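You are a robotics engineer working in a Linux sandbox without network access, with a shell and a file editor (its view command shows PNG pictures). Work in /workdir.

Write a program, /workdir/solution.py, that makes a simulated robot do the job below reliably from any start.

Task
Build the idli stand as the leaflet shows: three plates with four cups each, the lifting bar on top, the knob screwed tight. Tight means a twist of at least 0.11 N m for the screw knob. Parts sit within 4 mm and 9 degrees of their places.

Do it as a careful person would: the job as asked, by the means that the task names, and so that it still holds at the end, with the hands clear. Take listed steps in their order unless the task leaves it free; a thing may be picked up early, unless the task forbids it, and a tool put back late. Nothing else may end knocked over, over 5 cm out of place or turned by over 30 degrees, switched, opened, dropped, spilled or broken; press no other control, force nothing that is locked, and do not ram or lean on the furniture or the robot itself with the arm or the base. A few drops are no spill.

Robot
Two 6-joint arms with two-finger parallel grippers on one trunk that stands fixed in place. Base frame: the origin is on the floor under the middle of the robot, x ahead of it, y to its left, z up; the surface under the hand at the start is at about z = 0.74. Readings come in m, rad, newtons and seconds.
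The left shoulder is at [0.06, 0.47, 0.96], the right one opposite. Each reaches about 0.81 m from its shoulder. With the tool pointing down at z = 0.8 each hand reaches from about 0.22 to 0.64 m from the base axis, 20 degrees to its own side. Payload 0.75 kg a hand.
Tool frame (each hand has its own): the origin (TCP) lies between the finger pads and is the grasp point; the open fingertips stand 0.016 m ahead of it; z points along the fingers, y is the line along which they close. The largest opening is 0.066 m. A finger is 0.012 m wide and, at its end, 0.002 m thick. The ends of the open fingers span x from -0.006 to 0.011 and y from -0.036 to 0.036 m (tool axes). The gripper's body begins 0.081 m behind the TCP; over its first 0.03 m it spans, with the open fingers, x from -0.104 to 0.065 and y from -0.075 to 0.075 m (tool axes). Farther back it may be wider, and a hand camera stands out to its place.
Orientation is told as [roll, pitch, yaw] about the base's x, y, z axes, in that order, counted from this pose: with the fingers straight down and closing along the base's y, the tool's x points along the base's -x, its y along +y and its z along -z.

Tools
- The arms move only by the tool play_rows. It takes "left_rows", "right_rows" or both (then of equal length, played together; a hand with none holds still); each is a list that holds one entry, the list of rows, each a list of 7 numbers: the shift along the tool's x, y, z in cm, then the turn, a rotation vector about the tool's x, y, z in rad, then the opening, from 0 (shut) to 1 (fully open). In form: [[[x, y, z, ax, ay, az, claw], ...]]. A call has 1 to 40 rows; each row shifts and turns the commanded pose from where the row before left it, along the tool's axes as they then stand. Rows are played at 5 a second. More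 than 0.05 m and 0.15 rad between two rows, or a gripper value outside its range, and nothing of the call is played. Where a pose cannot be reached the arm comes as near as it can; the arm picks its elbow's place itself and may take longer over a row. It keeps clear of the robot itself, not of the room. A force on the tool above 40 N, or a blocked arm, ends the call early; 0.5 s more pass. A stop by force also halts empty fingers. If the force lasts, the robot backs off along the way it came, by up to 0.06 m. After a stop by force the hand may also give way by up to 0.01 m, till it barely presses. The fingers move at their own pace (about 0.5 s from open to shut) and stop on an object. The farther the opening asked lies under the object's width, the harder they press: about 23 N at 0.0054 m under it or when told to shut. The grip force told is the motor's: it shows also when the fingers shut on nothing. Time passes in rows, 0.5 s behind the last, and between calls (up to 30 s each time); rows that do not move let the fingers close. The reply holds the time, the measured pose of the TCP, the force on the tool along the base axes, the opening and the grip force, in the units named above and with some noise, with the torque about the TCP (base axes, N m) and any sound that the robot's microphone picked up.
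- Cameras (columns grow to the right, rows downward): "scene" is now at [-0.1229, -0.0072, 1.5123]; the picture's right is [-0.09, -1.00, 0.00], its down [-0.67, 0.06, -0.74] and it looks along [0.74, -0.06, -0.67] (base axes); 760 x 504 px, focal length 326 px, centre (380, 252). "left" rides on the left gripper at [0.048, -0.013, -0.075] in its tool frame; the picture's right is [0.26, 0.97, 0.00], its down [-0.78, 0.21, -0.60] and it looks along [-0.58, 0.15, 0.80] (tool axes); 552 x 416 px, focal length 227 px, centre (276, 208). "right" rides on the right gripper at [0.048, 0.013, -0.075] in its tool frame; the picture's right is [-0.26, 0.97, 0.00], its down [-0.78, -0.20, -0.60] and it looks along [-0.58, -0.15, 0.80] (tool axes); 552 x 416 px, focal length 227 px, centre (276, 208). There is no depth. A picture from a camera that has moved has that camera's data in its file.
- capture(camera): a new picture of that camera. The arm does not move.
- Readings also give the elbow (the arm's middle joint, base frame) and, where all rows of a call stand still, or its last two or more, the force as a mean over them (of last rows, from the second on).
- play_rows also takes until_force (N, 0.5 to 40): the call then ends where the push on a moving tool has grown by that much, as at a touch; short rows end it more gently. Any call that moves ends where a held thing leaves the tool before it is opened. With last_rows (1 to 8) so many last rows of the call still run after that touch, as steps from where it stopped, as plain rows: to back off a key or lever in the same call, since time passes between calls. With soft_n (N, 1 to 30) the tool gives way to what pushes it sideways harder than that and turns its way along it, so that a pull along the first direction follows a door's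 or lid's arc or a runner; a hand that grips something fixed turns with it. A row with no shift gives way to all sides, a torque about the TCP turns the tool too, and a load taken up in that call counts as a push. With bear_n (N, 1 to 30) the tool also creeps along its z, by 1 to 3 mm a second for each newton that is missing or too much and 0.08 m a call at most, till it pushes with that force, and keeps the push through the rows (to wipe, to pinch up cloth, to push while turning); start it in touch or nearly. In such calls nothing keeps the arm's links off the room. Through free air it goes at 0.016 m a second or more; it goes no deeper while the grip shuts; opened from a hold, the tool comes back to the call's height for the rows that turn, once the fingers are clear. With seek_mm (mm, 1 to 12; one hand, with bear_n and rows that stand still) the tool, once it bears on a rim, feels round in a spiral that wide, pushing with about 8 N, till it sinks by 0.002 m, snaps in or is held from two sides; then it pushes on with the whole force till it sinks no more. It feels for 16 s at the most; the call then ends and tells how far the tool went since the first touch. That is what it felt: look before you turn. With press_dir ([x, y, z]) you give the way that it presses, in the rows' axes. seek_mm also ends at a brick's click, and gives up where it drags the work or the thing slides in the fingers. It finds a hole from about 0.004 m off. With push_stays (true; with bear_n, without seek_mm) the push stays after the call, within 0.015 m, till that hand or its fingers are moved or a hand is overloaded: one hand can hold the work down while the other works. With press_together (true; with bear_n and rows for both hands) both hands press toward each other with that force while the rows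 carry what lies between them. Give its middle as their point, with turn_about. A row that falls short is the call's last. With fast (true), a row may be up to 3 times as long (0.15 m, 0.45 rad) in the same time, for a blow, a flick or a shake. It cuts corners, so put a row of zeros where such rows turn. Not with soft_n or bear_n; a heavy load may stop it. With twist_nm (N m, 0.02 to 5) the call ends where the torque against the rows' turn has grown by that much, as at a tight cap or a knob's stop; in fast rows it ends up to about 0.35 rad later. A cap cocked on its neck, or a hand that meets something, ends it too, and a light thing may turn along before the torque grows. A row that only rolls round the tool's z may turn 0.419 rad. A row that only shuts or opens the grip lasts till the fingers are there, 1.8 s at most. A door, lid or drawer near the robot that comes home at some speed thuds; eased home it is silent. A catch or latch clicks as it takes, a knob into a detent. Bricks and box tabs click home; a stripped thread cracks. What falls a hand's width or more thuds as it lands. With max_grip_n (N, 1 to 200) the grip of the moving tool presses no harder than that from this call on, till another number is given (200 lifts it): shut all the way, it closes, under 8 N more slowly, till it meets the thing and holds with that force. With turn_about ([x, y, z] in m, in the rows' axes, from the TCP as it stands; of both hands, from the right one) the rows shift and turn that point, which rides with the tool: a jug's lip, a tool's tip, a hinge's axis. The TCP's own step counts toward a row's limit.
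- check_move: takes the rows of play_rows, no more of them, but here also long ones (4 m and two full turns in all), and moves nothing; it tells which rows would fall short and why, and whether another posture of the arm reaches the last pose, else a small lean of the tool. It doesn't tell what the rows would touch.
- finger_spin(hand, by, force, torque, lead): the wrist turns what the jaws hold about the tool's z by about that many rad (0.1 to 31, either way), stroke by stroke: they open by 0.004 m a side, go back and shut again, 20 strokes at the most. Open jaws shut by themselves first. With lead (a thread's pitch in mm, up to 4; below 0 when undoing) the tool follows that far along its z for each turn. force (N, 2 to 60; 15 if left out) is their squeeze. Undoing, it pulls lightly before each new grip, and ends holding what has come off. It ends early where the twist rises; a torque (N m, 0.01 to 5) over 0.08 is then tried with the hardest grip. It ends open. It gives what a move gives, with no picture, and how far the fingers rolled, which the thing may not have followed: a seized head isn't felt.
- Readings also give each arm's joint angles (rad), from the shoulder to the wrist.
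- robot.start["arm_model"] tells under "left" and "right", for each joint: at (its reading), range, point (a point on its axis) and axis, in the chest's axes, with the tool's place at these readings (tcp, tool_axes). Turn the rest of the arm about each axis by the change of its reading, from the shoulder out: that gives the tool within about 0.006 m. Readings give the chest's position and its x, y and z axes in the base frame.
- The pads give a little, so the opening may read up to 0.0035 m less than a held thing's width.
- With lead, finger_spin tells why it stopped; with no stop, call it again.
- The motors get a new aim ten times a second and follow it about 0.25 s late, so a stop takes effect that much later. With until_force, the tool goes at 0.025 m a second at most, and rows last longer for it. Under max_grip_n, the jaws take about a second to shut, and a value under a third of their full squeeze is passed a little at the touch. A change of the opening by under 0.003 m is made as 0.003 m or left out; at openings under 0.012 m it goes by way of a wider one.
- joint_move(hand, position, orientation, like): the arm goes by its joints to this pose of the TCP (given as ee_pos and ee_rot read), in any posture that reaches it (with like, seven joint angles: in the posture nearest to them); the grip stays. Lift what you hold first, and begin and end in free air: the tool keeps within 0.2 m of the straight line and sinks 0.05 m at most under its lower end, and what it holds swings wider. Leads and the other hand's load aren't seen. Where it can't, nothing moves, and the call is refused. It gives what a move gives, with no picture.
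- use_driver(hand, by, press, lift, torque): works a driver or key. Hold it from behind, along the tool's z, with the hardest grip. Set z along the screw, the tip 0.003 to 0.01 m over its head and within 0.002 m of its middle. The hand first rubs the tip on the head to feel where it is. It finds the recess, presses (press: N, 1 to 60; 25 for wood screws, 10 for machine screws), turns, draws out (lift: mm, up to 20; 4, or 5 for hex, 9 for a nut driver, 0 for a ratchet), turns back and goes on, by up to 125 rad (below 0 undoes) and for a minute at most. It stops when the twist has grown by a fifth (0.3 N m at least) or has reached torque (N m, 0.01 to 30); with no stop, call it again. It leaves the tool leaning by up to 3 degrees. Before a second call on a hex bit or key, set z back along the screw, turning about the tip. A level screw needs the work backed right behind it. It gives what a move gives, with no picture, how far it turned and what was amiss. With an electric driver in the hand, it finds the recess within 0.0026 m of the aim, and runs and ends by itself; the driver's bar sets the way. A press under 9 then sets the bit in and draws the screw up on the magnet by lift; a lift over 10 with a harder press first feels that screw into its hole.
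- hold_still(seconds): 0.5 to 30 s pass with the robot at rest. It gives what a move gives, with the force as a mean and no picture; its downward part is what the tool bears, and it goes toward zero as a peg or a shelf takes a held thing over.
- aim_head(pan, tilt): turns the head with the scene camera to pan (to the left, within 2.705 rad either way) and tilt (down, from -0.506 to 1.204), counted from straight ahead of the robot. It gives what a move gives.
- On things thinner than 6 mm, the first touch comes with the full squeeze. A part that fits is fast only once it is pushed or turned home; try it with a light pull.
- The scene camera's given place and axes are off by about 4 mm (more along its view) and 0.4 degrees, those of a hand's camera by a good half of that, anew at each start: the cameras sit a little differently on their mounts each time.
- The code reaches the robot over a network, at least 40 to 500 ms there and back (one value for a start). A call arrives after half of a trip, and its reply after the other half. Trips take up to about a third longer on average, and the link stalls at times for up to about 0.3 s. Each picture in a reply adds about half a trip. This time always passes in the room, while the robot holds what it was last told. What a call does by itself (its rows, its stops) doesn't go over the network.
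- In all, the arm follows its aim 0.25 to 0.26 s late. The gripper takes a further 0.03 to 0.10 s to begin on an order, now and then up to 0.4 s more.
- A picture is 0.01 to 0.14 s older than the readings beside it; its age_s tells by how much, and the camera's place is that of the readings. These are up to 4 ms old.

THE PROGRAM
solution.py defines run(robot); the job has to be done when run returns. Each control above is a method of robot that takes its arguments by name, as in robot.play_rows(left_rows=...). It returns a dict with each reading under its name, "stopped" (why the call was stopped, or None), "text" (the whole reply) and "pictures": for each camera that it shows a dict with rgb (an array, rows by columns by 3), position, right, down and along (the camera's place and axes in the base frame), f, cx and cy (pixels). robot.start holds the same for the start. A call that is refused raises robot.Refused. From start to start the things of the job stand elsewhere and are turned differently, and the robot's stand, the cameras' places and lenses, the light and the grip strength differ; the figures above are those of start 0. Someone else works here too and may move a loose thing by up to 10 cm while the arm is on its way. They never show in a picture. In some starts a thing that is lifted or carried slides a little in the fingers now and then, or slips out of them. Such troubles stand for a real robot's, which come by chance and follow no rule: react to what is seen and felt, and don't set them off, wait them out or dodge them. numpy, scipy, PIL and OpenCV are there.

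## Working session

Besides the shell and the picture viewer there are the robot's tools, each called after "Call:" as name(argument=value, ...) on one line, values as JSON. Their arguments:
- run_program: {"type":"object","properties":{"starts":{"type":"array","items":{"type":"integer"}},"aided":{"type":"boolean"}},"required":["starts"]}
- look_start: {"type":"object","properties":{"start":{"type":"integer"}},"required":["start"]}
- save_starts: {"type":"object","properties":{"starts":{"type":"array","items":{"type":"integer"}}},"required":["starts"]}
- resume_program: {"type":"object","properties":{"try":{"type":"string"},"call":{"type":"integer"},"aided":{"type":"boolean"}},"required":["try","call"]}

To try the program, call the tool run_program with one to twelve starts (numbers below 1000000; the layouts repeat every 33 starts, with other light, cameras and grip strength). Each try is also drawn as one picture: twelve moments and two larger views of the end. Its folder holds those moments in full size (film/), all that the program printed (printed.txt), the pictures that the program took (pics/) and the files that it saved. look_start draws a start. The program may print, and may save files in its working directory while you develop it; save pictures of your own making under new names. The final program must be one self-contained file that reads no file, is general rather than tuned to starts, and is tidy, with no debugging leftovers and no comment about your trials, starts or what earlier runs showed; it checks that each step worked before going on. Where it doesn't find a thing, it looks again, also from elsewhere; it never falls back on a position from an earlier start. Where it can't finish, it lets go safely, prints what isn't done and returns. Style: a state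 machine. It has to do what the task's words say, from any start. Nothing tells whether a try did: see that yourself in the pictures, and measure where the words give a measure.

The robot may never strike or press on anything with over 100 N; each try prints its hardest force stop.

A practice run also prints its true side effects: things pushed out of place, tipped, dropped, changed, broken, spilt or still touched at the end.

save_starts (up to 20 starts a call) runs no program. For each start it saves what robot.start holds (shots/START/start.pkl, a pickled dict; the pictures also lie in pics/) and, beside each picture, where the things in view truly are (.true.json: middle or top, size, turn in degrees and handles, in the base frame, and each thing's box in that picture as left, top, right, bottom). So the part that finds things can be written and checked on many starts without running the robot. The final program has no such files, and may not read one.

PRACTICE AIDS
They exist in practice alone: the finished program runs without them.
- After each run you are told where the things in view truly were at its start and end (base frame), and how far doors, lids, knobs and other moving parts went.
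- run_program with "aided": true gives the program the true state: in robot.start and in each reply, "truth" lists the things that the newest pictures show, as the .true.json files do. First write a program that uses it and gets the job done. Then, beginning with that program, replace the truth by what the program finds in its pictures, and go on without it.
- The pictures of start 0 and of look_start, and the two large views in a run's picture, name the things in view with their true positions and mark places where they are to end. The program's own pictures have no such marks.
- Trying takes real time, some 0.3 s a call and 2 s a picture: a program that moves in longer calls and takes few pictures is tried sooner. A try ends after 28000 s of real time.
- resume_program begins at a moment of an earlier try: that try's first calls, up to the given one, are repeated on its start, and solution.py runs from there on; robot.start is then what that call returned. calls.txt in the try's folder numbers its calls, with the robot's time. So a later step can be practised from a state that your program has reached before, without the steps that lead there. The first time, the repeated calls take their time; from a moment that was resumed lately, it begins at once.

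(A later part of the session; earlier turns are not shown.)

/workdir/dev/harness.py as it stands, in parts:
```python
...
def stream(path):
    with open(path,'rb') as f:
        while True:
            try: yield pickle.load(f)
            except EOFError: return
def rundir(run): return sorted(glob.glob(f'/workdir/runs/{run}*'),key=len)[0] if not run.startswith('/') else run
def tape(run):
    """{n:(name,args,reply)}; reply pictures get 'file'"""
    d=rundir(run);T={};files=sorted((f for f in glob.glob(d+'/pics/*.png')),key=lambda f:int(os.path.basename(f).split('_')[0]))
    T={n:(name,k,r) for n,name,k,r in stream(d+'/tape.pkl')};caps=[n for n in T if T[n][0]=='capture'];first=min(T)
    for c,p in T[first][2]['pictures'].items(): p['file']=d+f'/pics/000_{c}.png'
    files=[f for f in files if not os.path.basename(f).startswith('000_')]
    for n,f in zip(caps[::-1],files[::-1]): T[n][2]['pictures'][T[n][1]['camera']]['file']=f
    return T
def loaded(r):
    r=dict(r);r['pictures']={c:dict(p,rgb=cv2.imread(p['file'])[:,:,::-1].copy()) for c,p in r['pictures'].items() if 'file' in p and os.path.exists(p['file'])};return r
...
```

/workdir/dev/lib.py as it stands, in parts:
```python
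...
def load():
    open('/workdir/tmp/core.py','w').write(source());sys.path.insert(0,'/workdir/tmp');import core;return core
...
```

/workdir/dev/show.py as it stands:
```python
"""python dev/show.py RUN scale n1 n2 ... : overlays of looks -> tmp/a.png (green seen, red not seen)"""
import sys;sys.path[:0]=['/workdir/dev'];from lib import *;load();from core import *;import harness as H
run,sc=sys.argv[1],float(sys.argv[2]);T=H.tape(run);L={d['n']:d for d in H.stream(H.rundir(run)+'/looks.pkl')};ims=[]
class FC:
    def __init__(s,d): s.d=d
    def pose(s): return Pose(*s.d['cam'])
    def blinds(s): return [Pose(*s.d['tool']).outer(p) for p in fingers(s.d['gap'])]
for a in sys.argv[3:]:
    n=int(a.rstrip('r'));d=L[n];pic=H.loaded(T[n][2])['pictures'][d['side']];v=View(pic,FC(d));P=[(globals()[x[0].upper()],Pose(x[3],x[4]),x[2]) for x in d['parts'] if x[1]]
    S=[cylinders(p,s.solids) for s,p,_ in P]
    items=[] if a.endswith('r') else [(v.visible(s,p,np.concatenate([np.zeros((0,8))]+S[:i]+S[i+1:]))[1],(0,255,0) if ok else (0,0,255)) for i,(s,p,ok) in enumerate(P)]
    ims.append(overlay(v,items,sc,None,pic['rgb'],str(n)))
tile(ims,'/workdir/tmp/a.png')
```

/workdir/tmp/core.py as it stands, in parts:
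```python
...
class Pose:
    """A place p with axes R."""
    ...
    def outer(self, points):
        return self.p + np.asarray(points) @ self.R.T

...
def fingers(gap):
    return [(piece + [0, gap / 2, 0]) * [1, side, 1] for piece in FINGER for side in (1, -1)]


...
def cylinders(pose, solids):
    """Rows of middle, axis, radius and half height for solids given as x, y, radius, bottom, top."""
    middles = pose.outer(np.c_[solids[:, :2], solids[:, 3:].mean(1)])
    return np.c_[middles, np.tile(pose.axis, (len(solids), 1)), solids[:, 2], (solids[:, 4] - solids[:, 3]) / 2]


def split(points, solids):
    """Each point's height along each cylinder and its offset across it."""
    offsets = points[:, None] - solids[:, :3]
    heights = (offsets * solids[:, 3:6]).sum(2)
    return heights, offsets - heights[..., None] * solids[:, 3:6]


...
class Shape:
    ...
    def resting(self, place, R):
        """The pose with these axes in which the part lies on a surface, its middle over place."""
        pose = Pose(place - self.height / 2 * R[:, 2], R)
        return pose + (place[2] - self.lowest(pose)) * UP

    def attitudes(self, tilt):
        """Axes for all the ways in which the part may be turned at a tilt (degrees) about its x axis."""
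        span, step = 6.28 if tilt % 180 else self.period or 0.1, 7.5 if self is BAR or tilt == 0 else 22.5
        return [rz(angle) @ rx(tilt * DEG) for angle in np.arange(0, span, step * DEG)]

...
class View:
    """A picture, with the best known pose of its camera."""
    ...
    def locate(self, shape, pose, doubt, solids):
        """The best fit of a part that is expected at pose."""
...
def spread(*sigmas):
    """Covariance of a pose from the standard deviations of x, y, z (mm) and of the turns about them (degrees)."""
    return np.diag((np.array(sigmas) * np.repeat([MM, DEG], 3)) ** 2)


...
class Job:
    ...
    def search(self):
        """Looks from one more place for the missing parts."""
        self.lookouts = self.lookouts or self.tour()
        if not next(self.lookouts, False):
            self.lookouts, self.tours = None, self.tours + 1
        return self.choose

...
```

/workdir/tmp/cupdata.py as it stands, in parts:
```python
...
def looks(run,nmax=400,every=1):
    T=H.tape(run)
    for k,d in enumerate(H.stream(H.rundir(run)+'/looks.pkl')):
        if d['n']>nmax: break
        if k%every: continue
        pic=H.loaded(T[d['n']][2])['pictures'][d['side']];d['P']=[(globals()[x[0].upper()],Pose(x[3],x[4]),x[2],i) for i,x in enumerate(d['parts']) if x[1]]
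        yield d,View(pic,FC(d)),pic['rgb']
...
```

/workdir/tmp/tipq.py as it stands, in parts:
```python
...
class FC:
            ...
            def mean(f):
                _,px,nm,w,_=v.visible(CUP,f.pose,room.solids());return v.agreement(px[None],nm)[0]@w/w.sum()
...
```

View /workdir/tmp/a.png

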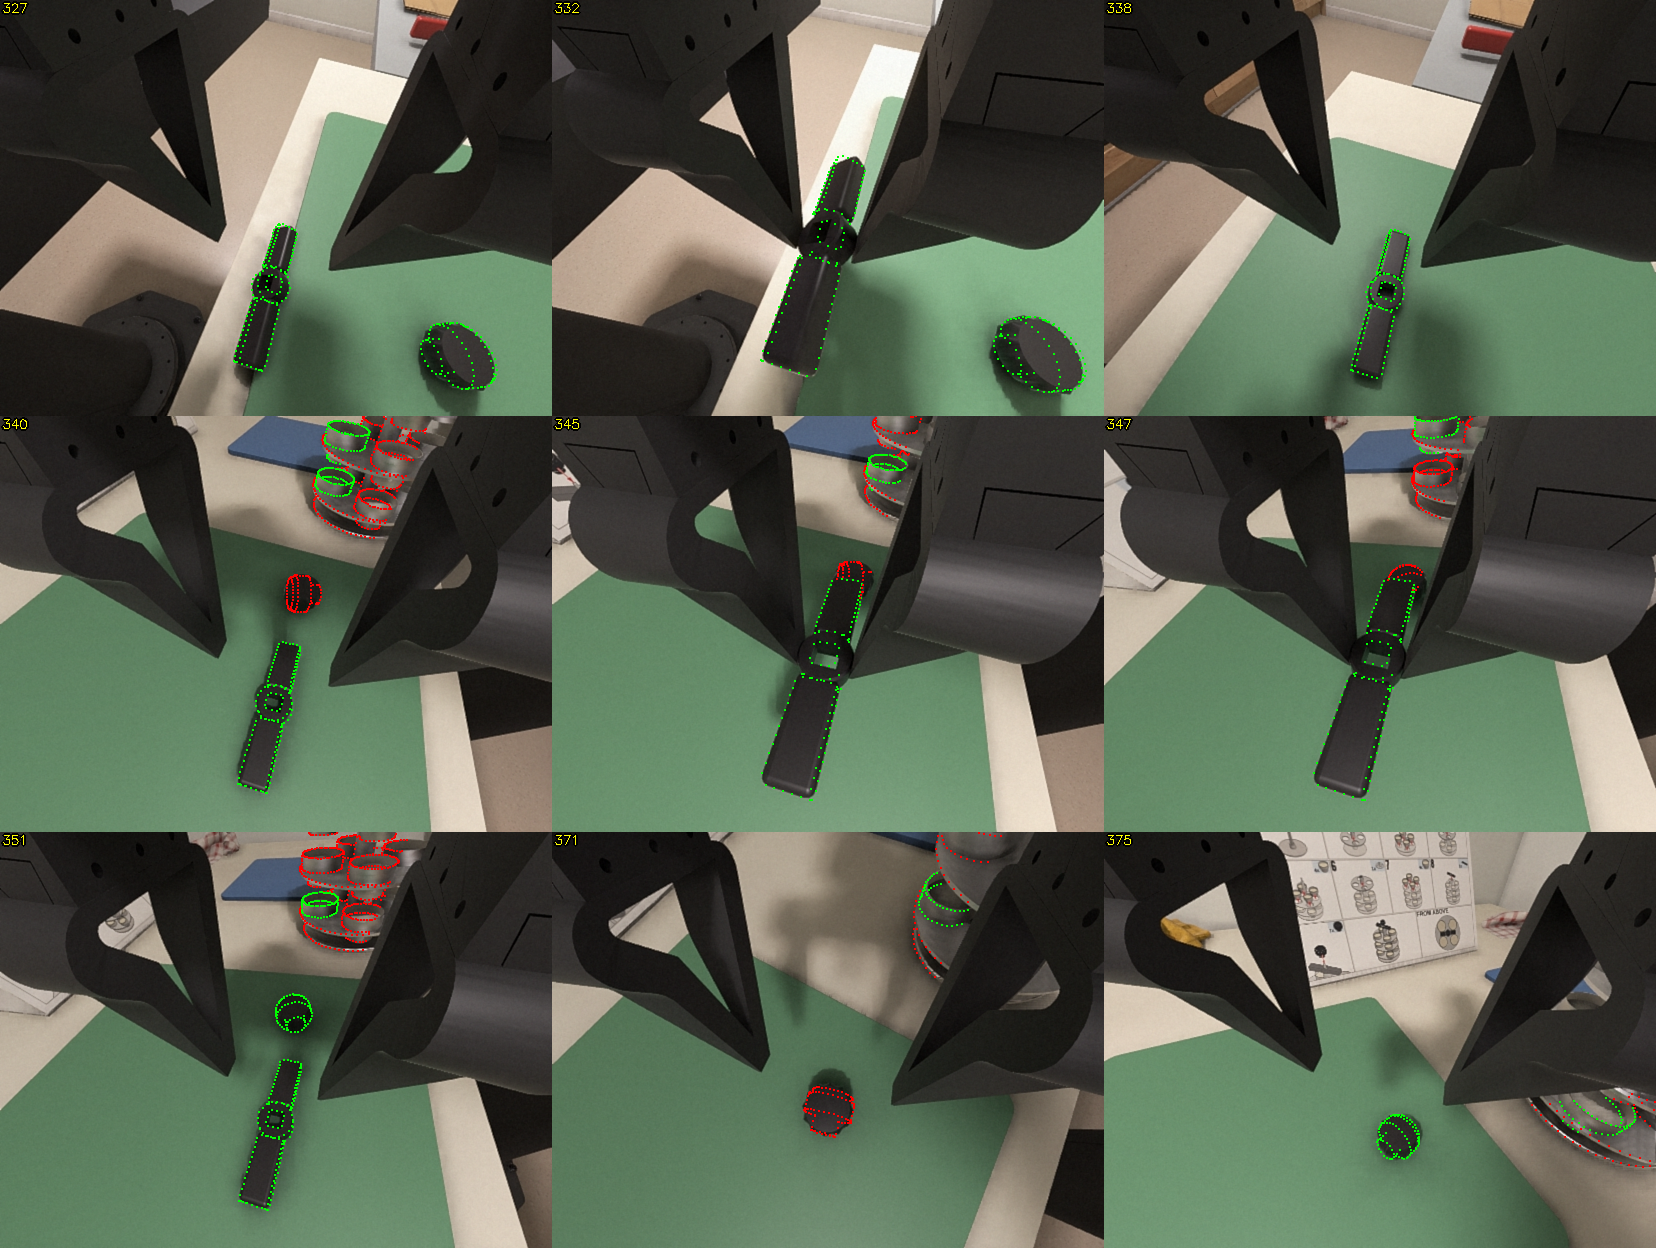

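```bash
cd /workdir && grep -h "fetch.*K5 at" runs/02[1-6]*/log.txt -H | awk '{print $1,$2,$9,$10,$11,$12,$13,$14,$15,$16,$17,$18,$19}' | sed 's/runs.//;s/.log.txt//' | cut -c1-90
cat > tmp/kn.py <<'E'
import sys;sys.path[:0]=['/workdir/dev'];from lib import *;load();from core import *;import harness as H
for run in sys.argv[1:]:
    last=None
    for d in H.stream(H.rundir(run)+'/looks.pkl'):
        n,k,s,p,R=d['parts'][5]
        P=Pose(p,R);key=(np.round(p,3).tolist(),round(P.tilt/DEG))
        if k and key!=last and s: print(d['n'],d['side'],s,key,'dist',round(np.linalg.norm(p-d['cam'][0]),3))
        last=key
E
python tmp/kn.py 026_start76 | head -30
```

```text
021_start12: 320 K5 at [0.269 0.2 0.749] tilt 3 left lean 30 worth
021_start15: 353 K5 at [0.444 0.227 0.749] tilt 1 left lean 30 worth
021_start16: 347 K5 at [0.281 0.232 0.75 ] tilt 6 left lean 30
021_start18: 331 K5 at [0.4 0.236 0.748] tilt 1 left lean 30 worth
021_start19: 344 K5 at [0.322 0.213 0.748] tilt 0 left lean 30 worth
021_start2: 343 K5 at [0.348 0.198 0.749] tilt 3 left lean 30 worth
021_start21: 380 K5 at [0.392 0.139 0.748] tilt 2 left lean 30 worth
021_start22: 332 K5 at [0.294 0.265 0.749] tilt 4 left lean 30 worth
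021_start26: 353 K5 at [0.415 0.242 0.749] tilt 1 left lean 30 worth
021_start27: 346 K5 at [0.385 0.195 0.749] tilt 2 left lean 30 worth
021_start8: 315 K5 at [0.269 0.222 0.748] tilt 1 left lean 30 worth
022_start11: 400 K5 at [0.321 0.203 0.749] tilt 1 left lean 30 worth
023_start18: 120 K5 at [0.4 0.236 0.747] tilt 1 left lean 30 worth
023_start18: 136 K5 at [0.572 0.357 0.749] tilt 0 left lean 30 worth
023_start18: 151 K5 at [0.539 0.36 0.749] tilt 0 left lean 30 worth
023_start18: 211 K5 at [0.599 0.327 0.749] tilt 0 left lean 30 worth
023_start18: 227 K5 at [0.601 0.329 0.749] tilt 0 left lean 20 worth
023_start18: 242 K5 at [0.522 0.323 0.754] tilt 51 left lean 30 worth
023_start23: 54 K5 at [0.389 0.148 0.748] tilt 2 left lean 30 worth
023_start23: 68 K5 at [0.404 0.124 0.749] tilt 0 left lean 30 worth
023_start23: 74 K5 at [0.404 0.124 0.749] tilt 0 left lean 30 worth
023_start23: 148 K5 at [ 0.528 -0.386 0.745] tilt 11 right lean 40
023_start23: 162 K5 at [ 0.529 -0.386 0.742] tilt 5 right lean 15
023_start23: 174 K5 at [ 0.582 -0.305 0.757] tilt 52 right lean 45
023_start23: 192 K5 at [ 0.583 -0.31 0.762] tilt 54 right lean 40
023_start23: 198 K5 at [ 0.571 -0.304 0.759] tilt 39 right lean 40
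023_start23: 267 K5 at [ 0.416 -0.385 0.75 ] tilt 8 right lean
023_start23: 287 K5 at [ 0.581 -0.306 0.756] tilt 53 right lean 45
023_start23: 307 K5 at [ 0.591 -0.309 0.762] tilt 54 right lean 40
023_start23: 386 K5 at [ 0.526 -0.385 0.746] tilt 17 right lean 45
023_start23: 398 K5 at [ 0.527 -0.386 0.746] tilt 6 right lean 40
023_start23: 406 K5 at [ 0.521 -0.39 0.754] tilt 2 right lean 40
023_start23: 485 K5 at [ 0.529 -0.386 0.741] tilt 9 right lean 45
023_start23: 493 K5 at [ 0.522 -0.391 0.755] tilt 3 right lean 40
023_start23: 501 K5 at [ 0.59 -0.304 0.756] tilt 55 right lean 45
023_start23: 521 K5 at [ 0.595 -0.306 0.759] tilt 55 right lean 45
023_start23: 601 K5 at [ 0.593 -0.303 0.755] tilt 52 right lean 30
023_start24: 55 K5 at [0.29 0.215 0.749] tilt 20 left lean 30 worth
023_start24: 70 K5 at [0.313 0.187 0.765] tilt 90 left lean 95 worth
023_start24: 82 K5 at [0.331 0.144 0.754] tilt 52 left lean 40 worth
023_start24: 99 K5 at [0.535 0.061 0.737] tilt 4 left lean 30 worth
023_start24: 160 K5 at [0.531 0.061 0.738] tilt 3 left lean 30 worth
023_start24: 175 K5 at [0.422 0.257 0.754] tilt 51 left lean 45 worth
023_start24: 179 K5 at [0.42 0.259 0.754] tilt 39 left lean 30 worth
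023_start24: 194 K5 at [0.415 0.122 0.758] tilt 90 left lean 50 worth
023_start28: 85 K5 at [0.316 0.202 0.749] tilt 0 left lean 30 worth
023_start28: 101 K5 at [0.524 0.33 0.749] tilt 0 left lean 30 worth
023_start28: 117 K5 at [0.434 0.328 0.749] tilt 0 left lean 30 worth
023_start28: 127 K5 at [0.436 0.329 0.749] tilt 0 left lean 30 worth
023_start28: 189 K5 at [0.461 0.358 0.749] tilt 0 left lean 30 worth
023_start28: 204 K5 at [0.493 0.329 0.749] tilt 0 left lean 20 worth
023_start28: 215 K5 at [0.508 0.323 0.753] tilt 53 left lean 30 worth
023_start28: 230 K5 at [0.372 0.284 0.765] tilt 89 left lean 45 worth
023_start29: 61 K5 at [0.351 0.201 0.748] tilt 10 left lean 30 worth
023_start29: 76 K5 at [0.575 0.318 0.755] tilt 47 left lean 30 worth
023_start29: 82 K5 at [0.574 0.319 0.754] tilt 39 left lean 30 worth
023_start29: 97 K5 at [0.478 0.339 0.749] tilt 0 left lean 30 worth
023_start29: 157 K5 at [0.451 0.329 0.749] tilt 0 left lean 30 worth
023_start29: 172 K5 at [0.451 0.301 0.749] tilt 0 left lean 30 worth
023_start29: 188 K5 at [0.541 0.331 0.749] tilt 0 left lean 20 worth
023_start30: 61 K5 at [0.335 0.237 0.749] tilt 8 left lean 30 worth
023_start30: 77 K5 at [0.493 0.327 0.747] tilt 7 left lean 30 worth
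023_start30: 98 K5 at [0.55 0.34 0.762] tilt 90 left lean 40 worth
023_start30: 160 K5 at [0.495 0.329 0.748] tilt 2 left lean 30 worth
023_start30: 177 K5 at [0.56 0.321 0.754] tilt 50 left lean 30 worth
023_start30: 194 K5 at [0.455 0.363 0.749] tilt 0 left lean 30 worth
023_start30: 202 K5 at [0.455 0.361 0.75 ] tilt 6 left lean 10
024_start18: 350 K5 at [0.405 0.237 0.747] tilt 2 left lean 30 worth
024_start21: 351 K5 at [0.395 0.142 0.748] tilt 3 left lean 30 worth
024_start23: 348 K5 at [0.385 0.149 0.748] tilt 1 left lean 30 worth
024_start24: 321 K5 at [0.286 0.214 0.749] tilt 1 left lean 30 worth
024_start28: 368 K5 at [0.319 0.202 0.748] tilt 2 left lean 30 worth
024_start29: 325 K5 at [0.349 0.199 0.749] tilt 2 left lean 30 worth
024_start30: 342 K5 at [0.335 0.238 0.748] tilt 2 left lean 30 worth
024_start35: 348 K5 at [0.355 0.193 0.749] tilt 4 left lean 30 worth
024_start44: 366 K5 at [0.324 0.201 0.749] tilt 3 left lean 30 worth
024_start46: 351 K5 at [0.334 0.172 0.748] tilt 1 left lean 30 worth
024_start47: 322 K5 at [0.291 0.181 0.749] tilt 5 left lean 30 worth
025_start43: 347 K5 at [0.436 0.15 0.748] tilt 6 left lean 30 worth
026_start33: 399 K5 at [0.368 0.156 0.748] tilt 0 left lean 30 worth
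026_start34: 330 K5 at [0.327 0.237 0.749] tilt 4 left lean 30 worth
026_start36: 346 K5 at [0.314 0.238 0.748] tilt 3 left lean 30 worth
026_start37: 342 K5 at [0.357 0.233 0.75 ] tilt 5 left lean 30
026_start38: 311 K5 at [0.356 0.159 0.749] tilt 0 left lean 30 worth
026_start39: 364 K5 at [0.422 0.153 0.749] tilt 0 left lean 30 worth
026_start40: 336 K5 at [0.289 0.118 0.749] tilt 3 left lean 30 worth
026_start41: 311 K5 at [0.269 0.229 0.748] tilt 0 left lean 30 worth
026_start42: 590 K5 at [0.372 0.178 0.749] tilt 2 left lean 30 worth
026_start50: 415 K5 at [0.28 0.24 0.748] tilt 0 left lean 30 worth
026_start53: 354 K5 at [0.338 0.204 0.749] tilt 0 left lean 30 worth
026_start76: 369 K5 at [0.419 0.173 0.765] tilt 96 left lean 80 worth
026_start76: 375 K5 at [0.419 0.174 0.766] tilt 102 left lean 95 worth
026_start76: 381 K5 at [0.419 0.173 0.767] tilt 106 left lean 110 worth
026_start76: 395 K5 at [0.382 0.216 0.772] tilt 122 left lean 95 worth
026_start76: 401 K5 at [0.373 0.199 0.766] tilt 97 left lean 50 worth
026_start76: 422 K5 at [0.41 0.203 0.749] tilt 0 left lean 30 worth
026_start76: 428 K5 at [0.41 0.203 0.749] tilt 0 left lean 30 worth
026_start76: 464 K5 at [ 0.375 -0.014 0.881] tilt 20 left lean 45
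7 left True ([0.43, 0.152, 0.749], 21) dist 0.294
9 left True ([0.43, 0.152, 0.75], 19) dist 0.283
141 left True ([0.411, 0.153, 0.761], 82) dist 0.388
245 left True ([0.411, 0.153, 0.762], 82) dist 0.333
327 left True ([0.412, 0.154, 0.763], 86) dist 0.183
332 left True ([0.412, 0.154, 0.763], 88) dist 0.166
351 left True ([0.419, 0.174, 0.765], 96) dist 0.197
375 left True ([0.419, 0.174, 0.766], 102) dist 0.194
381 left True ([0.419, 0.173, 0.767], 106) dist 0.195
383 left True ([0.419, 0.173, 0.768], 109) dist 0.152
387 left True ([0.423, 0.174, 0.82], 111) dist 0.093
388 left True ([0.423, 0.174, 0.819], 111) dist 0.094
389 left True ([0.423, 0.174, 0.82], 111) dist 0.094
391 left True ([0.38, 0.215, 0.826], 108) dist 0.094
395 left True ([0.382, 0.216, 0.772], 122) dist 0.158
403 left True ([0.371, 0.199, 0.767], 93) dist 0.165
407 left True ([0.371, 0.201, 0.812], 63) dist 0.106
409 left True ([0.385, -0.057, 0.952], 4) dist 0.108
415 left True ([0.383, -0.06, 0.952], 3) dist 0.111
416 left True ([0.383, -0.06, 0.952], 5) dist 0.112
418 left True ([0.408, 0.207, 0.801], 1) dist 0.112
422 left True ([0.41, 0.203, 0.749], 0) dist 0.178
434 left True ([0.41, 0.203, 0.803], 4) dist 0.106
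437 left True ([0.393, -0.063, 0.955], 44) dist 0.117
439 left True ([0.391, -0.062, 0.955], 44) dist 0.117
441 left True ([0.382, -0.056, 0.953], 1) dist 0.116
464 right True ([0.375, -0.014, 0.881], 20) dist 0.212
467 left True ([0.376, -0.014, 0.88], 20) dist 0.18
472 left True ([0.377, -0.02, 0.929], 20) dist 0.125
474 left True ([0.381, -0.056, 0.952], 1) dist 0.126
```

```bash
cd /workdir && cat src/c_vision.py src/d_estimate.py
```

```text
# ---------------------------------------------------------------- pictures

def sample(image, pixels):
    """Interpolated values of an image at an array (rows, columns, 2) of places, zero outside."""
    pixels = np.clip(pixels, -9, 9999).astype(np.float32)
    return np.concatenate([cv2.remap(image, pixels[k:k + 30000], None, cv2.INTER_LINEAR)
                           for k in range(0, len(pixels), 30000)])


def picture_pose(picture):
    u, _, v = np.linalg.svd(np.array([picture['right'], picture['down'], picture['along']]).T)
    return Pose(picture['position'], u @ v)


class Fit:
    """A part's pose in one picture: how well it fits, and the equations rows @ twist = values that it gives."""

    def __init__(self, pose, quality=0., share=0., weight=0., rows=None, values=None):
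        self.pose, self.quality, self.share, self.rows, self.values = pose, quality, share, rows, values
        self.evidence = quality * np.sqrt(weight)


class View:
    """A picture, with the best known pose of its camera."""

    def __init__(self, picture, camera):
        self.camera, self.pose = camera, camera.pose()
        self.focal, self.centre = picture['f'], np.array([picture['cx'], picture['cy']]) - 0.5
        image = np.asarray(picture['rgb'], np.float32)
        self.image = cv2.GaussianBlur(image * (180 / np.percentile(image, 80)), (0, 0), 0.7)
        self.free = np.ones(image.shape[:2], np.float32)
        for piece in camera.blinds():
            pixels = cv2.convexHull(self.project(piece).astype(np.int32))
            cv2.fillConvexPoly(self.free, pixels, 0)
            cv2.polylines(self.free, [pixels], True, 0, 13)
        dark = self.image.max(2) < 85
        self.blacks = cv2.dilate(self.free * dark, np.ones((7, 7)))
        self.black = np.array(cv2.mean(self.image, np.uint8(dark & (self.free == 0)))[:3]) + 0.01
        gx, gy = cv2.Sobel(self.image, -1, 1, 0) / 8, cv2.Sobel(self.image, -1, 0, 1) / 8
        tensor = cv2.GaussianBlur(np.dstack([(gx * gx).sum(2), (gy * gy).sum(2), (gx * gy).sum(2)]), (0, 0), 0.6)
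        energy = tensor[..., 0] + tensor[..., 1]
        self.noise = np.sqrt(np.percentile(energy, 35))
        broad = sum((cv2.GaussianBlur(g, (0, 0), 2.5) ** 2).sum(2) for g in (gx, gy))
        sharp = np.maximum(np.sqrt(energy) - 0.85 * np.sqrt(broad), 0) ** 2
        strength = self.free * sharp / (sharp + (0.6 + 1.3 * self.noise) ** 2) / (energy + 1e-6)
        directions = np.dstack([tensor[..., 0] - tensor[..., 1], 2 * tensor[..., 2]]) * strength[..., None]
        self.directions = {0: directions.astype(np.float32)}

    def without_arms(self):
        """This view less its large black areas, which are the robot's own arms."""
        black = np.uint8((self.image.max(2) < 85) & (np.ptp(self.image, axis=2) < 25))
        black = cv2.morphologyEx(black, cv2.MORPH_OPEN, np.ones((7, 7)))
        self.free[cv2.dilate(black, np.ones((7, 7))) > 0] = 0
        return self

    def unexplained(self, outlines):
        """A copy of this view in which the edges at these pixels do not count."""
        view, left = copy(self), np.ones_like(self.free)
        for pixels, normals in outlines:
            for ends in np.int32(np.round(np.stack([pixels + k * normals[:, ::-1] * [1, -1] for k in (-3, 3)], 1))):
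                cv2.line(left, *ends.tolist(), 0, 3)
        view.directions = {0: self.directions[0] * left[..., None]}
        return view

    def project(self, points):
        local = self.pose.inner(points)
        return local[..., :2] / np.maximum(local[..., 2:], 0.004) * self.focal + self.centre

    def slopes(self, points, origin):
        """How the points' pixels move with a twist about origin: an array (point, 2, 6)."""
        local = self.pose.inner(points)
        depth = np.maximum(local[:, 2], 0.004)[:, None, None]
        shift = (self.pose.R.T[:2] - local[:, :2, None] / depth * self.pose.axis) * self.focal / depth
        return np.concatenate([shift, np.cross((points - origin)[:, None], shift)], axis=2)

    def visible(self, shape, pose, solids):
        """Points, pixels, normals and weights of the part's edges in sight, and their share of all its edges."""
        points, tangents, weights = shape.outline(pose, self.pose.p)
        pixels = self.project(points)
        keep = (sample(self.free, pixels[None])[0] > 0.99) & (self.pose.inner(points)[:, 2] > 0.02)
        if keep.any() and len(solids):
            keep[keep] = ~hidden(points[keep] + 0.004 * unit(self.pose.p - points[keep]), self.pose.p, solids, -0.3 * MM)
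        along = unit(self.project(points + 1e-4 * tangents) - pixels)
        return points[keep], pixels[keep], along[keep, ::-1] * [1, -1], weights[keep], weights @ keep / weights.sum()

    def agreement(self, pixels, normals, blur=0):
        """For each pixel of each set: 1 where it lies on an edge across its normal, 0 where on none."""
        if blur not in self.directions:
            self.directions[blur] = cv2.GaussianBlur(self.directions[0], (0, 0), blur)
        doubled = np.c_[normals[:, 0] ** 2 - normals[:, 1] ** 2, 2 * normals[:, 0] * normals[:, 1]]
        return np.einsum('spk,pk->sp', sample(self.directions[blur], pixels), doubled)

    def quality(self, pixels, normals, weights):
        """The mean agreement of an outline, counting most the direction in which it agrees least."""
        agreement, ways = self.agreement(pixels[None], normals)[0], np.arange(8) * np.pi / 8
        shares = ((normals @ [np.cos(ways), np.sin(ways)]) ** 2 + 0.03) * weights[:, None]
        return (agreement @ shares / shares.sum(0)).min()

    def edges(self, pixels, normals, reach):
        """The offset of the likeliest edge along each normal, and how far to trust it."""
        steps = np.arange(-reach - 1, reach + 1.01, 0.5)
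        path = pixels[:, None] + steps[:, None] * normals[:, None]
        profile = sample(self.image, path)
        slope = np.linalg.norm(profile[:, 2:] - profile[:, :-2], axis=2)
        peaks = (slope[:, 1:-1] > slope[:, :-2]) & (slope[:, 1:-1] >= slope[:, 2:])
        merit = peaks * np.minimum(slope[:, 1:-1], 25) * np.exp(-(steps[2:-2] / reach) ** 2)
        best, every = merit.argmax(1), np.arange(len(pixels))
        a, b, c = (slope[every, best + k] for k in range(3))
        offsets = steps[best + 2] + 0.25 * (a - c) / np.minimum(a - 2 * b + c, -1e-6)
        trust = np.clip((b - 1.5 * self.noise) / (2 + 3 * self.noise), 0, 1) * (merit.max(1) > 0)
        return np.clip(offsets, -reach, reach), trust * (sample(self.free, path).min(1) > 0.99)

    def refine(self, shape, pose, doubt, solids, reaches=(3, 2, 2, 1.5, 1.5)):
        """Draws the outline onto the picture's edges; doubt is the covariance of the pose that it starts from."""
        start, firmness = pose, np.linalg.inv(doubt)
        for reach in reaches:
            points, pixels, normals, weights, share = self.visible(shape, pose, solids)
            if len(points) < 10:
                return Fit(pose)
            offsets, trust = self.edges(pixels, normals, reach)
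            rows = np.einsum('pk,pkj->pj', normals, self.slopes(points, pose.p))
            span = np.linalg.norm(np.ptp(pixels, axis=0))
            trust *= weights * min(1, span / len(points), 60 / len(points)) / 0.45 ** 2
            pull, step = firmness @ (start - pose), np.zeros(6)
            for softness in (reach, 0.5 * reach, 0.35 * reach):
                w = trust / (1 + ((offsets - rows @ step) / softness) ** 2) ** 2
                information, drive = rows.T @ (w[:, None] * rows), rows.T @ (w * offsets)
                step = np.linalg.solve(information + firmness, drive + pull)
            pose = pose.moved(step)
        quality = self.quality(pixels + self.slopes(points, pose.p) @ step, normals, weights)
        return Fit(pose, quality, share, weights.sum(), np.sqrt(w)[:, None] * rows, np.sqrt(w) * (offsets - rows @ step))

    def best_shifts(self, pixels, normals, weights, slopes, doubt, count):
        """Some unlike changes of unknowns, drawn from doubt, that lay the pixels onto edges; the best first."""
        def ranked(mean, spread, draws):
            tried = random.multivariate_normal(mean, spread, draws, check_valid='ignore')
            moves = np.tensordot(tried, slopes, (1, 2))
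            scores = self.agreement(pixels + moves, normals, 3 if moves.std(0).mean() > 4 else 1.5) @ weights
            return tried[np.argsort(-scores)], scores.max()

        def apart(changes, other):
            return np.abs(np.einsum('sj,pj->sp', changes - other, across)).mean(1)

        random, across, found = np.random.default_rng(0), np.einsum('pk,pkj->pj', normals, slopes), []
        drawn = ranked(np.zeros(len(doubt)), doubt, 2000)[0][:120]
        seeds = drawn
        while len(seeds) and len(found) < count:
            best, seeds = drawn[np.argsort(apart(drawn, seeds[0]))[:8]], seeds[apart(seeds, seeds[0]) > 2.5]
            mean = best[0]
            for draws in (300, 200, 200):
                tried, score = ranked(mean, 1.2 * np.cov(best.T) + 0.005 * doubt, draws)
                best, mean = tried[:10], tried[:4].mean(0)
            found.append((score, mean))
        return [mean for _, mean in sorted(found, key=lambda item: -item[0])]

    def locate(self, shape, pose, doubt, solids):
        """The best fit of a part that is expected at pose."""
        def worth(fit):
            return fit.evidence - 0.04 * (fit.pose - pose) @ np.linalg.solve(doubt, fit.pose - pose)

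        fits = [self.refine(shape, pose, doubt, solids)]
        points, pixels, normals, weights, _ = self.visible(shape, pose, solids)
        if len(points) >= 10:
            slopes = self.slopes(points, pose.p)
            scatter = np.sqrt(np.einsum('pki,ij,pkj->p', slopes, doubt, slopes).mean())
            if fits[0].quality < 0.6 or scatter > 4:
                shifts = self.best_shifts(pixels, normals, weights, slopes, doubt, 4 if scatter > 4 else 1)
                fits += [self.refine(shape, pose.moved(shift), doubt, solids) for shift in shifts]
            if scatter > 4:
                for start in (pose, max(fits, key=worth).pose):
                    fits.append(self.refine(shape, start, doubt, solids, (12, 8, 5, 3, 2, 2, 1.5)))
        return max(fits, key=worth)

    def colour(self, points):
        return sample(self.image, self.project(points)[None])[0]

    def is_tinted(self, colours):
        """Tells whether colours differ in hue from the black fingers, as a shadow on a mat does."""
        if not self.camera.carrier:
            return False
        colours = colours * self.black.mean() / self.black
        return np.median(np.ptp(colours, axis=1) / (colours.max(1) + 20)) > 0.18

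    def has_tone(self, shape, pose):
        """Tells whether the picture is as black, or as pale, as the part is where it would cover it."""
        around = [0.4 * shape.radius * toward(k * np.pi / 2) + 0.7 * shape.height * UP for k in range(4) if shape is not BAR]
        points = np.r_[cylinders(pose, shape.solids)[:, :3], pose.outer(np.reshape(around, (-1, 3)))]
        colours = self.colour(points)
        if shape.dark:
            return np.mean(colours.max(1) < 95) > 0.75 and not self.is_tinted(colours)
        return np.mean((colours.min(1) > 45) & (np.ptp(colours, axis=1) < 0.45 * colours.max(1))) > 0.4

    def scan(self, shape, poses, half, count):
        """The likeliest places of a part within half (m) to each side of any of the poses, best first."""
        found = []
        for pose in poses:
            step = max(2 * MM, 1.2 * np.linalg.norm(pose.p - self.pose.p) / self.focal)
            ticks = np.arange(-half, half + step, step)
            shifts = np.stack(np.meshgrid(ticks, ticks, [0]), -1).reshape(-1, 3)
            middles = self.project(pose.outer(shape.height / 2 * UP) + shifts)[None]
            worth_it = (sample(self.blacks if shape.dark else self.free, middles)[0] > 0.5)
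            if not worth_it.any():
                continue
            points, _, normals, weights, share = self.visible(shape, pose + shifts[worth_it].mean(0), [])
            if share < 0.2:
                continue
            some, scores = slice(None, None, 1 + len(points) // 56), np.zeros(len(shifts), np.float32)
            offsets = shifts[worth_it] - shifts[worth_it].mean(0)
            local = np.float32(self.pose.inner(points[some])) + np.float32(offsets @ self.pose.R)[:, None]
            pixels = local[..., :2] * (self.focal / np.maximum(local[..., 2:], 0.004)) + np.float32(self.centre)
            scores[worth_it] = self.agreement(pixels, normals[some], 0.8) @ weights[some] / weights[some].sum()
            grid = scores.reshape(len(ticks), -1)
            peaks = np.flatnonzero((grid == cv2.dilate(grid, np.ones((7, 7)))) & (grid > 0.12))
            found += [(scores[k], pose + shifts[k]) for k in peaks[np.argsort(-scores[peaks])[:3]]]
        return [pose for _, pose in sorted(found, key=lambda item: -item[0])[:count]]

# ---------------------------------------------------------------- what is known about the room and the arms

def spread(*sigmas):
    """Covariance of a pose from the standard deviations of x, y, z (mm) and of the turns about them (degrees)."""
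    return np.diag((np.array(sigmas) * np.repeat([MM, DEG], 3)) ** 2)


class Estimate:
    """One Kalman filter over the arms' errors, the cameras' mounts and the parts' poses."""

    def __init__(self):
        self.covariance, self.members = np.zeros((0, 0)), []

    def enrol(self, member, doubt):
        member.span = slice(len(self.covariance), len(self.covariance) + len(doubt))
        self.covariance = np.pad(self.covariance, (0, len(doubt)))
        self.members.append(member)
        self.fade(member.span, 0, doubt)

    def fade(self, span, keep, added):
        self.covariance[span] *= keep
        self.covariance[:, span] *= keep
        self.covariance[span, span] += added

    def blank(self):
        return np.zeros((6, len(self.covariance)))

    def correct(self, rows, values, limit):
        """Takes in rows @ change = values (unit noise), unless that is more surprising than limit."""
        cross = self.covariance @ rows.T
        inverse = np.linalg.inv(rows @ cross + np.eye(len(values)))
        if values @ inverse @ values > limit:
            return False
        change = cross @ inverse @ values
        self.covariance -= cross @ inverse @ cross.T
        self.covariance = (self.covariance + self.covariance.T) / 2
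        for member in self.members:
            member.adjust(change[member.span])
        return True


class Wrist:
    """Where an arm's tool truly is, given its joint readings.

    The unknowns are the joints' zero errors, their bending under load, a shift of the whole arm, and a small
    rest that changes with the posture.
    """

    REST = spread(0.45, 0.45, 0.45, 0.15, 0.15, 0.15)

    def __init__(self, estimate, chain, q):
        self.estimate, self.chain, self.q, self.seen_at, self.load = estimate, chain, q, q, 0.
        self.errors = np.zeros(19)
        sigmas = np.r_[DEG * np.array([0.6, 0.5, 0.5, 2, 2, 4]), 0.001, 0.0015, 0.004, 0.004, [2.5 * MM] * 3]
        estimate.enrol(self, np.diag(np.r_[sigmas ** 2, np.diag(self.REST)]))

    def adjust(self, change):
        self.errors += change

    def slack(self, q):
        return self.errors[:6] + np.r_[0, self.errors[6:10], 0] * self.chain.torques(q, self.load)

    def pose(self, q=None):
        q = self.q if q is None else q
        return (self.chain.pose(q + self.slack(q)) + self.errors[10:13]).moved(self.errors[13:])

    def reading(self, pose):
        """The joint readings at which the tool truly has this pose, or None."""
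        q = self.chain.solve(pose.moved(-self.errors[13:]) + -self.errors[10:13])
        return None if q is None else q - self.slack(q - self.errors[:6])

    def slopes(self, point):
        jacobian, matrix = self.chain.jacobian(self.q + self.slack(self.q)), self.estimate.blank()
        bending = (jacobian * self.chain.torques(self.q, self.load))[:, 1:5]
        matrix[:, self.span] = carried(self.pose().p, point) @ np.c_[jacobian, bending, np.eye(6, 3), np.eye(6)]
        return matrix

    def age(self):
        """Lets the posture's own error fade by how far the arm has moved since its last picture."""
        keep = np.exp(-0.05 - np.linalg.norm(self.q - self.seen_at) / 0.6)
        self.errors[13:] *= keep
        self.estimate.fade(slice(self.span.stop - 6, self.span.stop), keep, (1 - keep ** 2) * self.REST)
        self.seen_at = self.q


class Body:
    """Something with an estimated pose, at rest in the room or riding on a carrier (a wrist or another body)."""

    def __init__(self, estimate, local, doubt, carrier=None):
        self.estimate, self.local, self.carrier = estimate, local, carrier
        estimate.enrol(self, doubt)

    def adjust(self, change):
        self.local = self.local.moved(change)

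    def frame(self):
        return self.carrier.pose() if self.carrier else Pose()

    def pose(self):
        return self.frame() @ self.local

    def slopes(self, point):
        matrix = self.carrier.slopes(point) if self.carrier else self.estimate.blank()
        matrix[:, self.span] = carried(self.pose().p, point) @ both(self.frame().R)
        return matrix

    def reset(self, pose, doubt, carrier=None):
        """Forgets all about the body but that it is near this pose."""
        self.carrier = carrier
        self.local = self.frame().inverse() @ pose
        self.estimate.fade(self.span, 0, both(self.frame().R.T) @ doubt @ both(self.frame().R))

    def loosen(self, doubt):
        self.estimate.fade(self.span, 1, both(self.frame().R.T) @ doubt @ both(self.frame().R))


class Camera(Body):
    gap = None

    def blinds(self):
        """Convex pieces that stand in the camera's way."""
        return [self.frame().outer(piece) for piece in fingers(self.gap)] if self.carrier else []


class Part(Body):
    """A part is known once it has been sighted, proven when its sightings add up, joined when it is built in."""

    def __init__(self, estimate, shape):
        super().__init__(estimate, Pose(), np.eye(6))
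        self.shape, self.known, self.joined, self.credit = shape, False, False, 0.
        self.last_place, self.failed_grips = None, []

    @property
    def proven(self):
        return self.credit >= 1

    @proven.setter
    def proven(self, sure):
        self.credit = float(sure)

    def middle(self):
        return self.pose().outer(self.shape.height / 2 * UP)

    def solids(self):
        return cylinders(self.pose(), self.shape.solids)

    def rides_on(self, other):
        return self is other or isinstance(self.carrier, Part) and self.carrier.rides_on(other)

    def relative_slopes(self, camera):
        point = self.pose().p
        return self.slopes(point) - camera.slopes(point)

    def doubt(self, camera):
        """Covariance of the pose as this camera would see it."""
        slopes = self.relative_slopes(camera)
        return slopes @ self.estimate.covariance @ slopes.T

    def take_in(self, fit, view, limit):
        """Uses a fit to improve all estimates; refuses one that contradicts them."""
        pose = self.pose()
        found = self.nearest_twin(view.camera.pose() @ view.pose.inverse() @ fit.pose)
        u, strengths, v = np.linalg.svd(fit.rows, full_matrices=False)
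        rows = strengths[:, None] * v
        (shift, tilt, spin), ray = self.shape.slop, self.middle() - view.pose.p
        depth = np.r_[ray * np.linalg.norm(ray) * 0.25 / (view.focal * self.shape.radius), 0, 0, 0]
        slop = spread(shift, shift, shift, tilt, tilt, spin) + np.outer(depth, depth)
        soften = np.linalg.inv(np.linalg.cholesky(np.eye(6) + rows @ slop @ rows.T))
        values = u.T @ fit.values + rows @ (found - pose)
        return self.estimate.correct(soften @ rows @ self.relative_slopes(view.camera), soften @ values, limit)

    def nearest_twin(self, pose):
        """Of the poses in which the part looks the same as in this one, the nearest to its own."""
        M = pose.R.T @ self.pose().R
        angle, period = np.arctan2(M[1, 0] - M[0, 1], M[0, 0] + M[1, 1]), self.shape.period
        return Pose(pose.p, pose.R @ rz(np.round(angle / period) * period if period else angle))
```

```bash
cd /workdir && cat > tmp/kh.py <<'E'
import sys,re,glob
for f in sorted(glob.glob('runs/02[1-6]*/log.txt')):
    L=open(f).read().split('\n');on=False;o=[]
    for l in L:
        if 'choose -> fetch' in l: 
            if on and o: print(f[5:16],' '.join(o))
            on='K5 at' in l and 'seat 16' in l;o=[]
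            if on: o.append(l.split()[0]+' t'+l.split('tilt')[1].split()[0])
        elif on:
            m=re.search(r'[Kk]5\??:\S+',l)
            if 'look' in l and m: o.append(m.group(0)[2:])
            if 'fetch -> carry' in l: o.append('GAP'+l.split('gap')[1].split()[0])
            if 'RAISED' in l: o.append('!'+l.split()[2])
            if 'thread ->' in l: o.append('|thr')
            if 'verify ->' in l: o.append('OK '+l.split('miss')[1]);print(f[5:16],' '.join(o));on=False
E
python tmp/kh.py | cut -c1-130
```

```text
021_start12 320 t3 :50 GAP30.7 :40 :58/3.8 :60 OK  0.0 -0.4mm 0.0deg
021_start15 353 t1 :59/1.7 GAP31.0 :82 :76 :67 OK  0.0 -1.1mm 0.0deg
021_start16 347 t6 :53 GAP31.0 :69/1.2 :61/1.7 :63/1.8 OK  0.0 -1.3mm 0.0deg
021_start18 331 t1 :66/1.3 GAP31.2 :76 :63 :54/2.4 OK  0.0 -0.7mm 0.0deg
021_start19 344 t0 :72/1.3 GAP31.3 :85/1.6 :84 :75/1.2 OK  0.0 -0.8mm 0.0deg
021_start2/ 343 t3 :71 GAP30.4 :89/1.6 :56/2.7 :66 OK  0.0 -0.2mm 0.0deg
021_start22 332 t4 :60/1.6 GAP30.9 :84 :71 :70 OK  0.0 -0.9mm 0.0deg
021_start26 353 t1 :66 GAP30.9 :66/1.6 :67 :53 OK  0.0 -0.6mm 0.0deg
021_start27 346 t2 :70 GAP30.6 :91/1.7 :74 :69 OK  0.0 -0.2mm 0.0deg
021_start8/ 315 t1 :58 GAP30.6 :68/1.9 :43 :59/1.5 OK  0.0 -1.3mm 0.0deg
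022_start11 400 t1 :66/2.8 GAP31.3 :84/2.4 :87 |thr :66/1.3 OK  0.0 -1.1mm 0.1deg
023_start18 120 t1 :64/2.3 GAP31.2 :84 :79
023_start18 136 t0 :62 GAP30.4 :80/2.2 :72
023_start18 151 t0 :69 GAP31.2 :52/5.7 :82/5.0
023_start18 211 t0 :68 GAP30.4 :86 :85
023_start18 227 t0 :72/1.8 GAP31.2 :84 :86
023_start18 242 t51 :54/3.9 GAP31.4 :63/4.7 :66/1.3 :52/6.1
023_start23 54 t2 :69/2.1 GAP31.3 :74 :75
023_start23 68 t0 ?:29 !fetch :64
023_start23 74 t0 :36 GAP34.3 :48/3.0 :51/1.3 ?:11/6.1 ?:33/5.9 :30/4.0 ?:39/8.2 ?:27/8.9 ?:35/15.4 :41/1.7 ?:1/2.7 :40/4.0
023_start24 55 t20 :55/3.5 GAP31.0 :75/4.4 :78
023_start24 82 t52 :65/1.9 GAP31.2 :87 :74
023_start24 99 t4 :74/3.5 GAP31.0 :76/2.2 :78
023_start24 160 t3 :71/1.3 GAP31.2 :86/1.5 :73
023_start24 175 t51 :74/4.5 !fetch
023_start24 179 t39 :56/3.6 GAP32.4 :45/2.8 :68/3.4
023_start24 194 t90 :61/6.4 GAP31.0 :50/2.4 :49
023_start28 85 t0 :71 GAP31.3 :82 :72
023_start28 101 t0 :64/1.7 GAP31.2 :80/2.5 :86
023_start28 117 t0 :68 !fetch
023_start28 127 t0 :74/1.3 GAP31.3 :75/1.7 :78
023_start28 189 t0 :67/1.4 GAP31.3 :90/2.0 :74
023_start28 204 t0 :76/1.2 !fetch
023_start28 215 t53 :60/6.3 GAP31.5 :62/4.0 :62
023_start28 230 t89 :54 GAP30.9 :73/2.2 :69/1.3 :50/2.0
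023_start29 61 t10 :64/2.3 GAP30.6 :85/2.3 :84
023_start29 76 t47 ?:35/9.0 !fetch :69/3.7
023_start29 82 t39 :64/4.1 GAP32.7 :74/5.3 :70/1.6
023_start29 97 t0 :61/1.6 GAP31.2 :85/2.4 :89
023_start29 157 t0 :63/1.8 GAP31.2 :84/1.9 :69
023_start29 172 t0 :58/2.0 GAP30.6 :82 :77
023_start29 188 t0 :70 GAP30.6 :84/2.2 :65
023_start30 61 t8 :57/1.8 GAP30.7 :80/3.6 :78
023_start30 77 t7 :55/2.2 GAP30.7 :56 :71 ?:18/2.2
023_start30 98 t90 :52 GAP30.4 :51 :82
023_start30 160 t2 :51/2.1 GAP31.3 :74 :78
023_start30 177 t50 :34/3.5 GAP30.7 :64/7.5 :55 :42/3.4
023_start30 194 t0 ?:17/1.3 !fetch :44/2.0
023_start30 202 t6 :39/1.2 GAP31.0 :41/7.1 :47/2.2 :52/7.7
024_start18 350 t2 :62 GAP31.2 :80 :66 :66 |thr :58/1.6 OK  0.0 -0.7mm 0.0deg
024_start21 351 t3 :67 GAP30.8 :88/1.6 :68 :48 |thr :65/1.9 OK  0.0 -1.1mm 0.0deg
024_start23 348 t1 :67 GAP31.1 :73 :66 |thr :72 OK  0.0 -0.7mm 0.0deg
024_start24 321 t1 :66/1.7 GAP31.2 :46/1.3 :63 |thr :64/2.4 OK  0.0 -1.0mm 0.0deg
024_start28 368 t2 :74 GAP31.3 :91/1.6 :84 |thr :77/2.1 OK  0.0 0.4mm 0.0deg
024_start29 325 t2 :70/1.2 GAP30.9 :89/1.8 :76 :82/1.7 |thr :63 OK  0.0 -0.1mm 0.0deg
024_start30 342 t2 :60 GAP31.3 :82/1.5 :83 |thr :72/1.3 OK  0.0 -0.8mm 0.0deg
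024_start35 348 t4 :69 GAP30.8 :87/2.0 :67 |thr :69 OK  0.0 -0.6mm 0.0deg
024_start44 366 t3 :66/1.8 GAP31.3 :84/3.0 :79 |thr :77 OK  0.0 -0.2mm 0.1deg
024_start46 351 t1 :55 GAP30.8 :63 :65 |thr :68 OK  0.0 -0.8mm 0.0deg
024_start47 322 t5 :69/1.3 GAP31.4 :82/3.7 :70 :76 |thr :75/1.6 OK  0.0 -1.3mm 0.0deg
025_start43 347 t6 :67/1.6 GAP31.0 :60/1.4 :71 |thr :75 OK  0.0 -0.4mm 0.0deg
026_start33 399 t0 :63 GAP30.4 :86/2.1 :86 |thr :69 OK  0.0 -0.8mm 0.0deg
026_start34 330 t4 :62 GAP30.5 :86/1.9 :82 |thr :71 OK  0.0 -0.5mm 0.0deg
026_start36 346 t3 :72 GAP30.7 :61/1.2 :62 |thr :65 OK  0.0 -0.8mm 0.0deg
026_start37 342 t5 :65 GAP31.3 :86/4.0 :70 |thr :59/1.4 OK  0.0 -0.6mm 0.0deg
026_start38 311 t0 :67 GAP31.2 :77 :82 |thr :75 OK  0.0 -0.3mm 0.0deg
026_start39 364 t0 :59 GAP30.8 :85/3.6 :66 |thr :53 OK  0.0 -0.8mm 0.0deg
026_start40 336 t3 :59 GAP30.5 :87/2.6 :73 |thr :65/1.2 OK  0.0 -1.2mm 0.0deg
026_start41 311 t0 :49 GAP31.3 :65 :66 |thr :69/1.5 OK  0.0 -1.0mm 0.0deg
026_start42 590 t2 :62 GAP30.9 :82/1.5 :77 |thr :72 OK  0.0 -0.4mm 0.0deg
026_start50 415 t0 :67 GAP30.5 :66 :62 |thr :69 OK  0.0 -0.7mm 0.0deg
026_start53 354 t0 :69 GAP31.3 :87/2.5 :76 |thr :61 OK  0.0 -1.1mm 0.0deg
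026_start76 401 t97 :33/2.6 GAP31.2 :51/7.9 :56/3.5 !thread :60/4.3 !carry :59 :50 :69/8.1
026_start76 422 t0 ?:34/4.0 !fetch :62/1.3
026_start76 428 t0 :46/3.7 GAP34.1 :33 ?:34/4.0 :46/15.7 !thread :45 :36 |thr ?:13/2.2 ?:7/7.0 !verify :58/2.4
```

```bash
cd /workdir && cat > tmp/att.py <<'E'
import sys,time;sys.path[:0]=['/workdir/dev'];from lib import *;load();from core import *;import harness as H
class FC:
    carrier=True
    def __init__(s,d): s.d=d
    def pose(s): return Pose(*s.d['cam'])
    def blinds(s): return [Pose(*s.d['tool']).outer(p) for p in fingers(s.d['gap'])]
def get(run,ns):
    T=H.tape(run);L={d['n']:d for d in H.stream(H.rundir(run)+'/looks.pkl')}
    V=[View(H.loaded(T[n][2])['pictures'][L[n]['side']],FC(L[n])) for n in ns]
    d=L[ns[-1]];P=[(globals()[x[0].upper()],Pose(x[3],x[4])) for i,x in enumerate(d['parts']) if x[1] and i not in(4,5)]
    K=Pose(*d['parts'][5][3:5])
    return V,np.concatenate([cylinders(p,s.solids) for s,p in P]),K
def test(V,S,K,z=MAT,doubt=spread(3,3,.7,2,2,8)):
    m=K.outer(.013*UP);out=[]
    for tilt in KNOB.tilts:
        rs=[]
        for R in KNOB.attitudes(tilt):
            p=KNOB.resting(np.r_[m[:2],z],R)
            fs=[v.locate(KNOB,p,doubt,S) for v in V]
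            rs.append((np.mean([f.quality for f in fs]),[round(f.quality*100) for f in fs]))
        out.append((tilt,max(rs)))
    return out
if __name__=='__main__':
    run=sys.argv[1];V,S,K=get(run,[int(a) for a in sys.argv[2:]]);t=time.time()
    for r in test(V,S,K): print(r[0],round(r[1][0],2),r[1][1])
    print(time.time()-t)
E
python tmp/att.py 026_start76 327 332 351 371 375 377 381 383;  python tmp/att.py 026_start76 422 424 428 430; python tmp/att.py 026_start76 395 397 403; python dev/show.py 026_start76 1 395r 397r 403r 422r 428r 430r
```

```text
0 0.66 [64, 67, 68, 52, 68, 66, 72, 71]
52 0.6 [63, 65, 63, 43, 69, 36, 71, 73]
180 0.6 [55, 49, 59, 58, 68, 59, 72, 64]
90 0.44 [42, 40, 63, 16, 39, 48, 56, 46]
34.64246320724487
0 0.52 [61, 35, 63, 49]
52 0.61 [67, 50, 68, 60]
180 0.52 [68, 32, 57, 50]
90 0.48 [51, 32, 52, 58]
14.858569145202637
0 0.63 [64, 61, 64]
52 0.56 [60, 58, 50]
180 0.55 [67, 33, 65]
90 0.54 [51, 63, 48]
12.179261684417725
```

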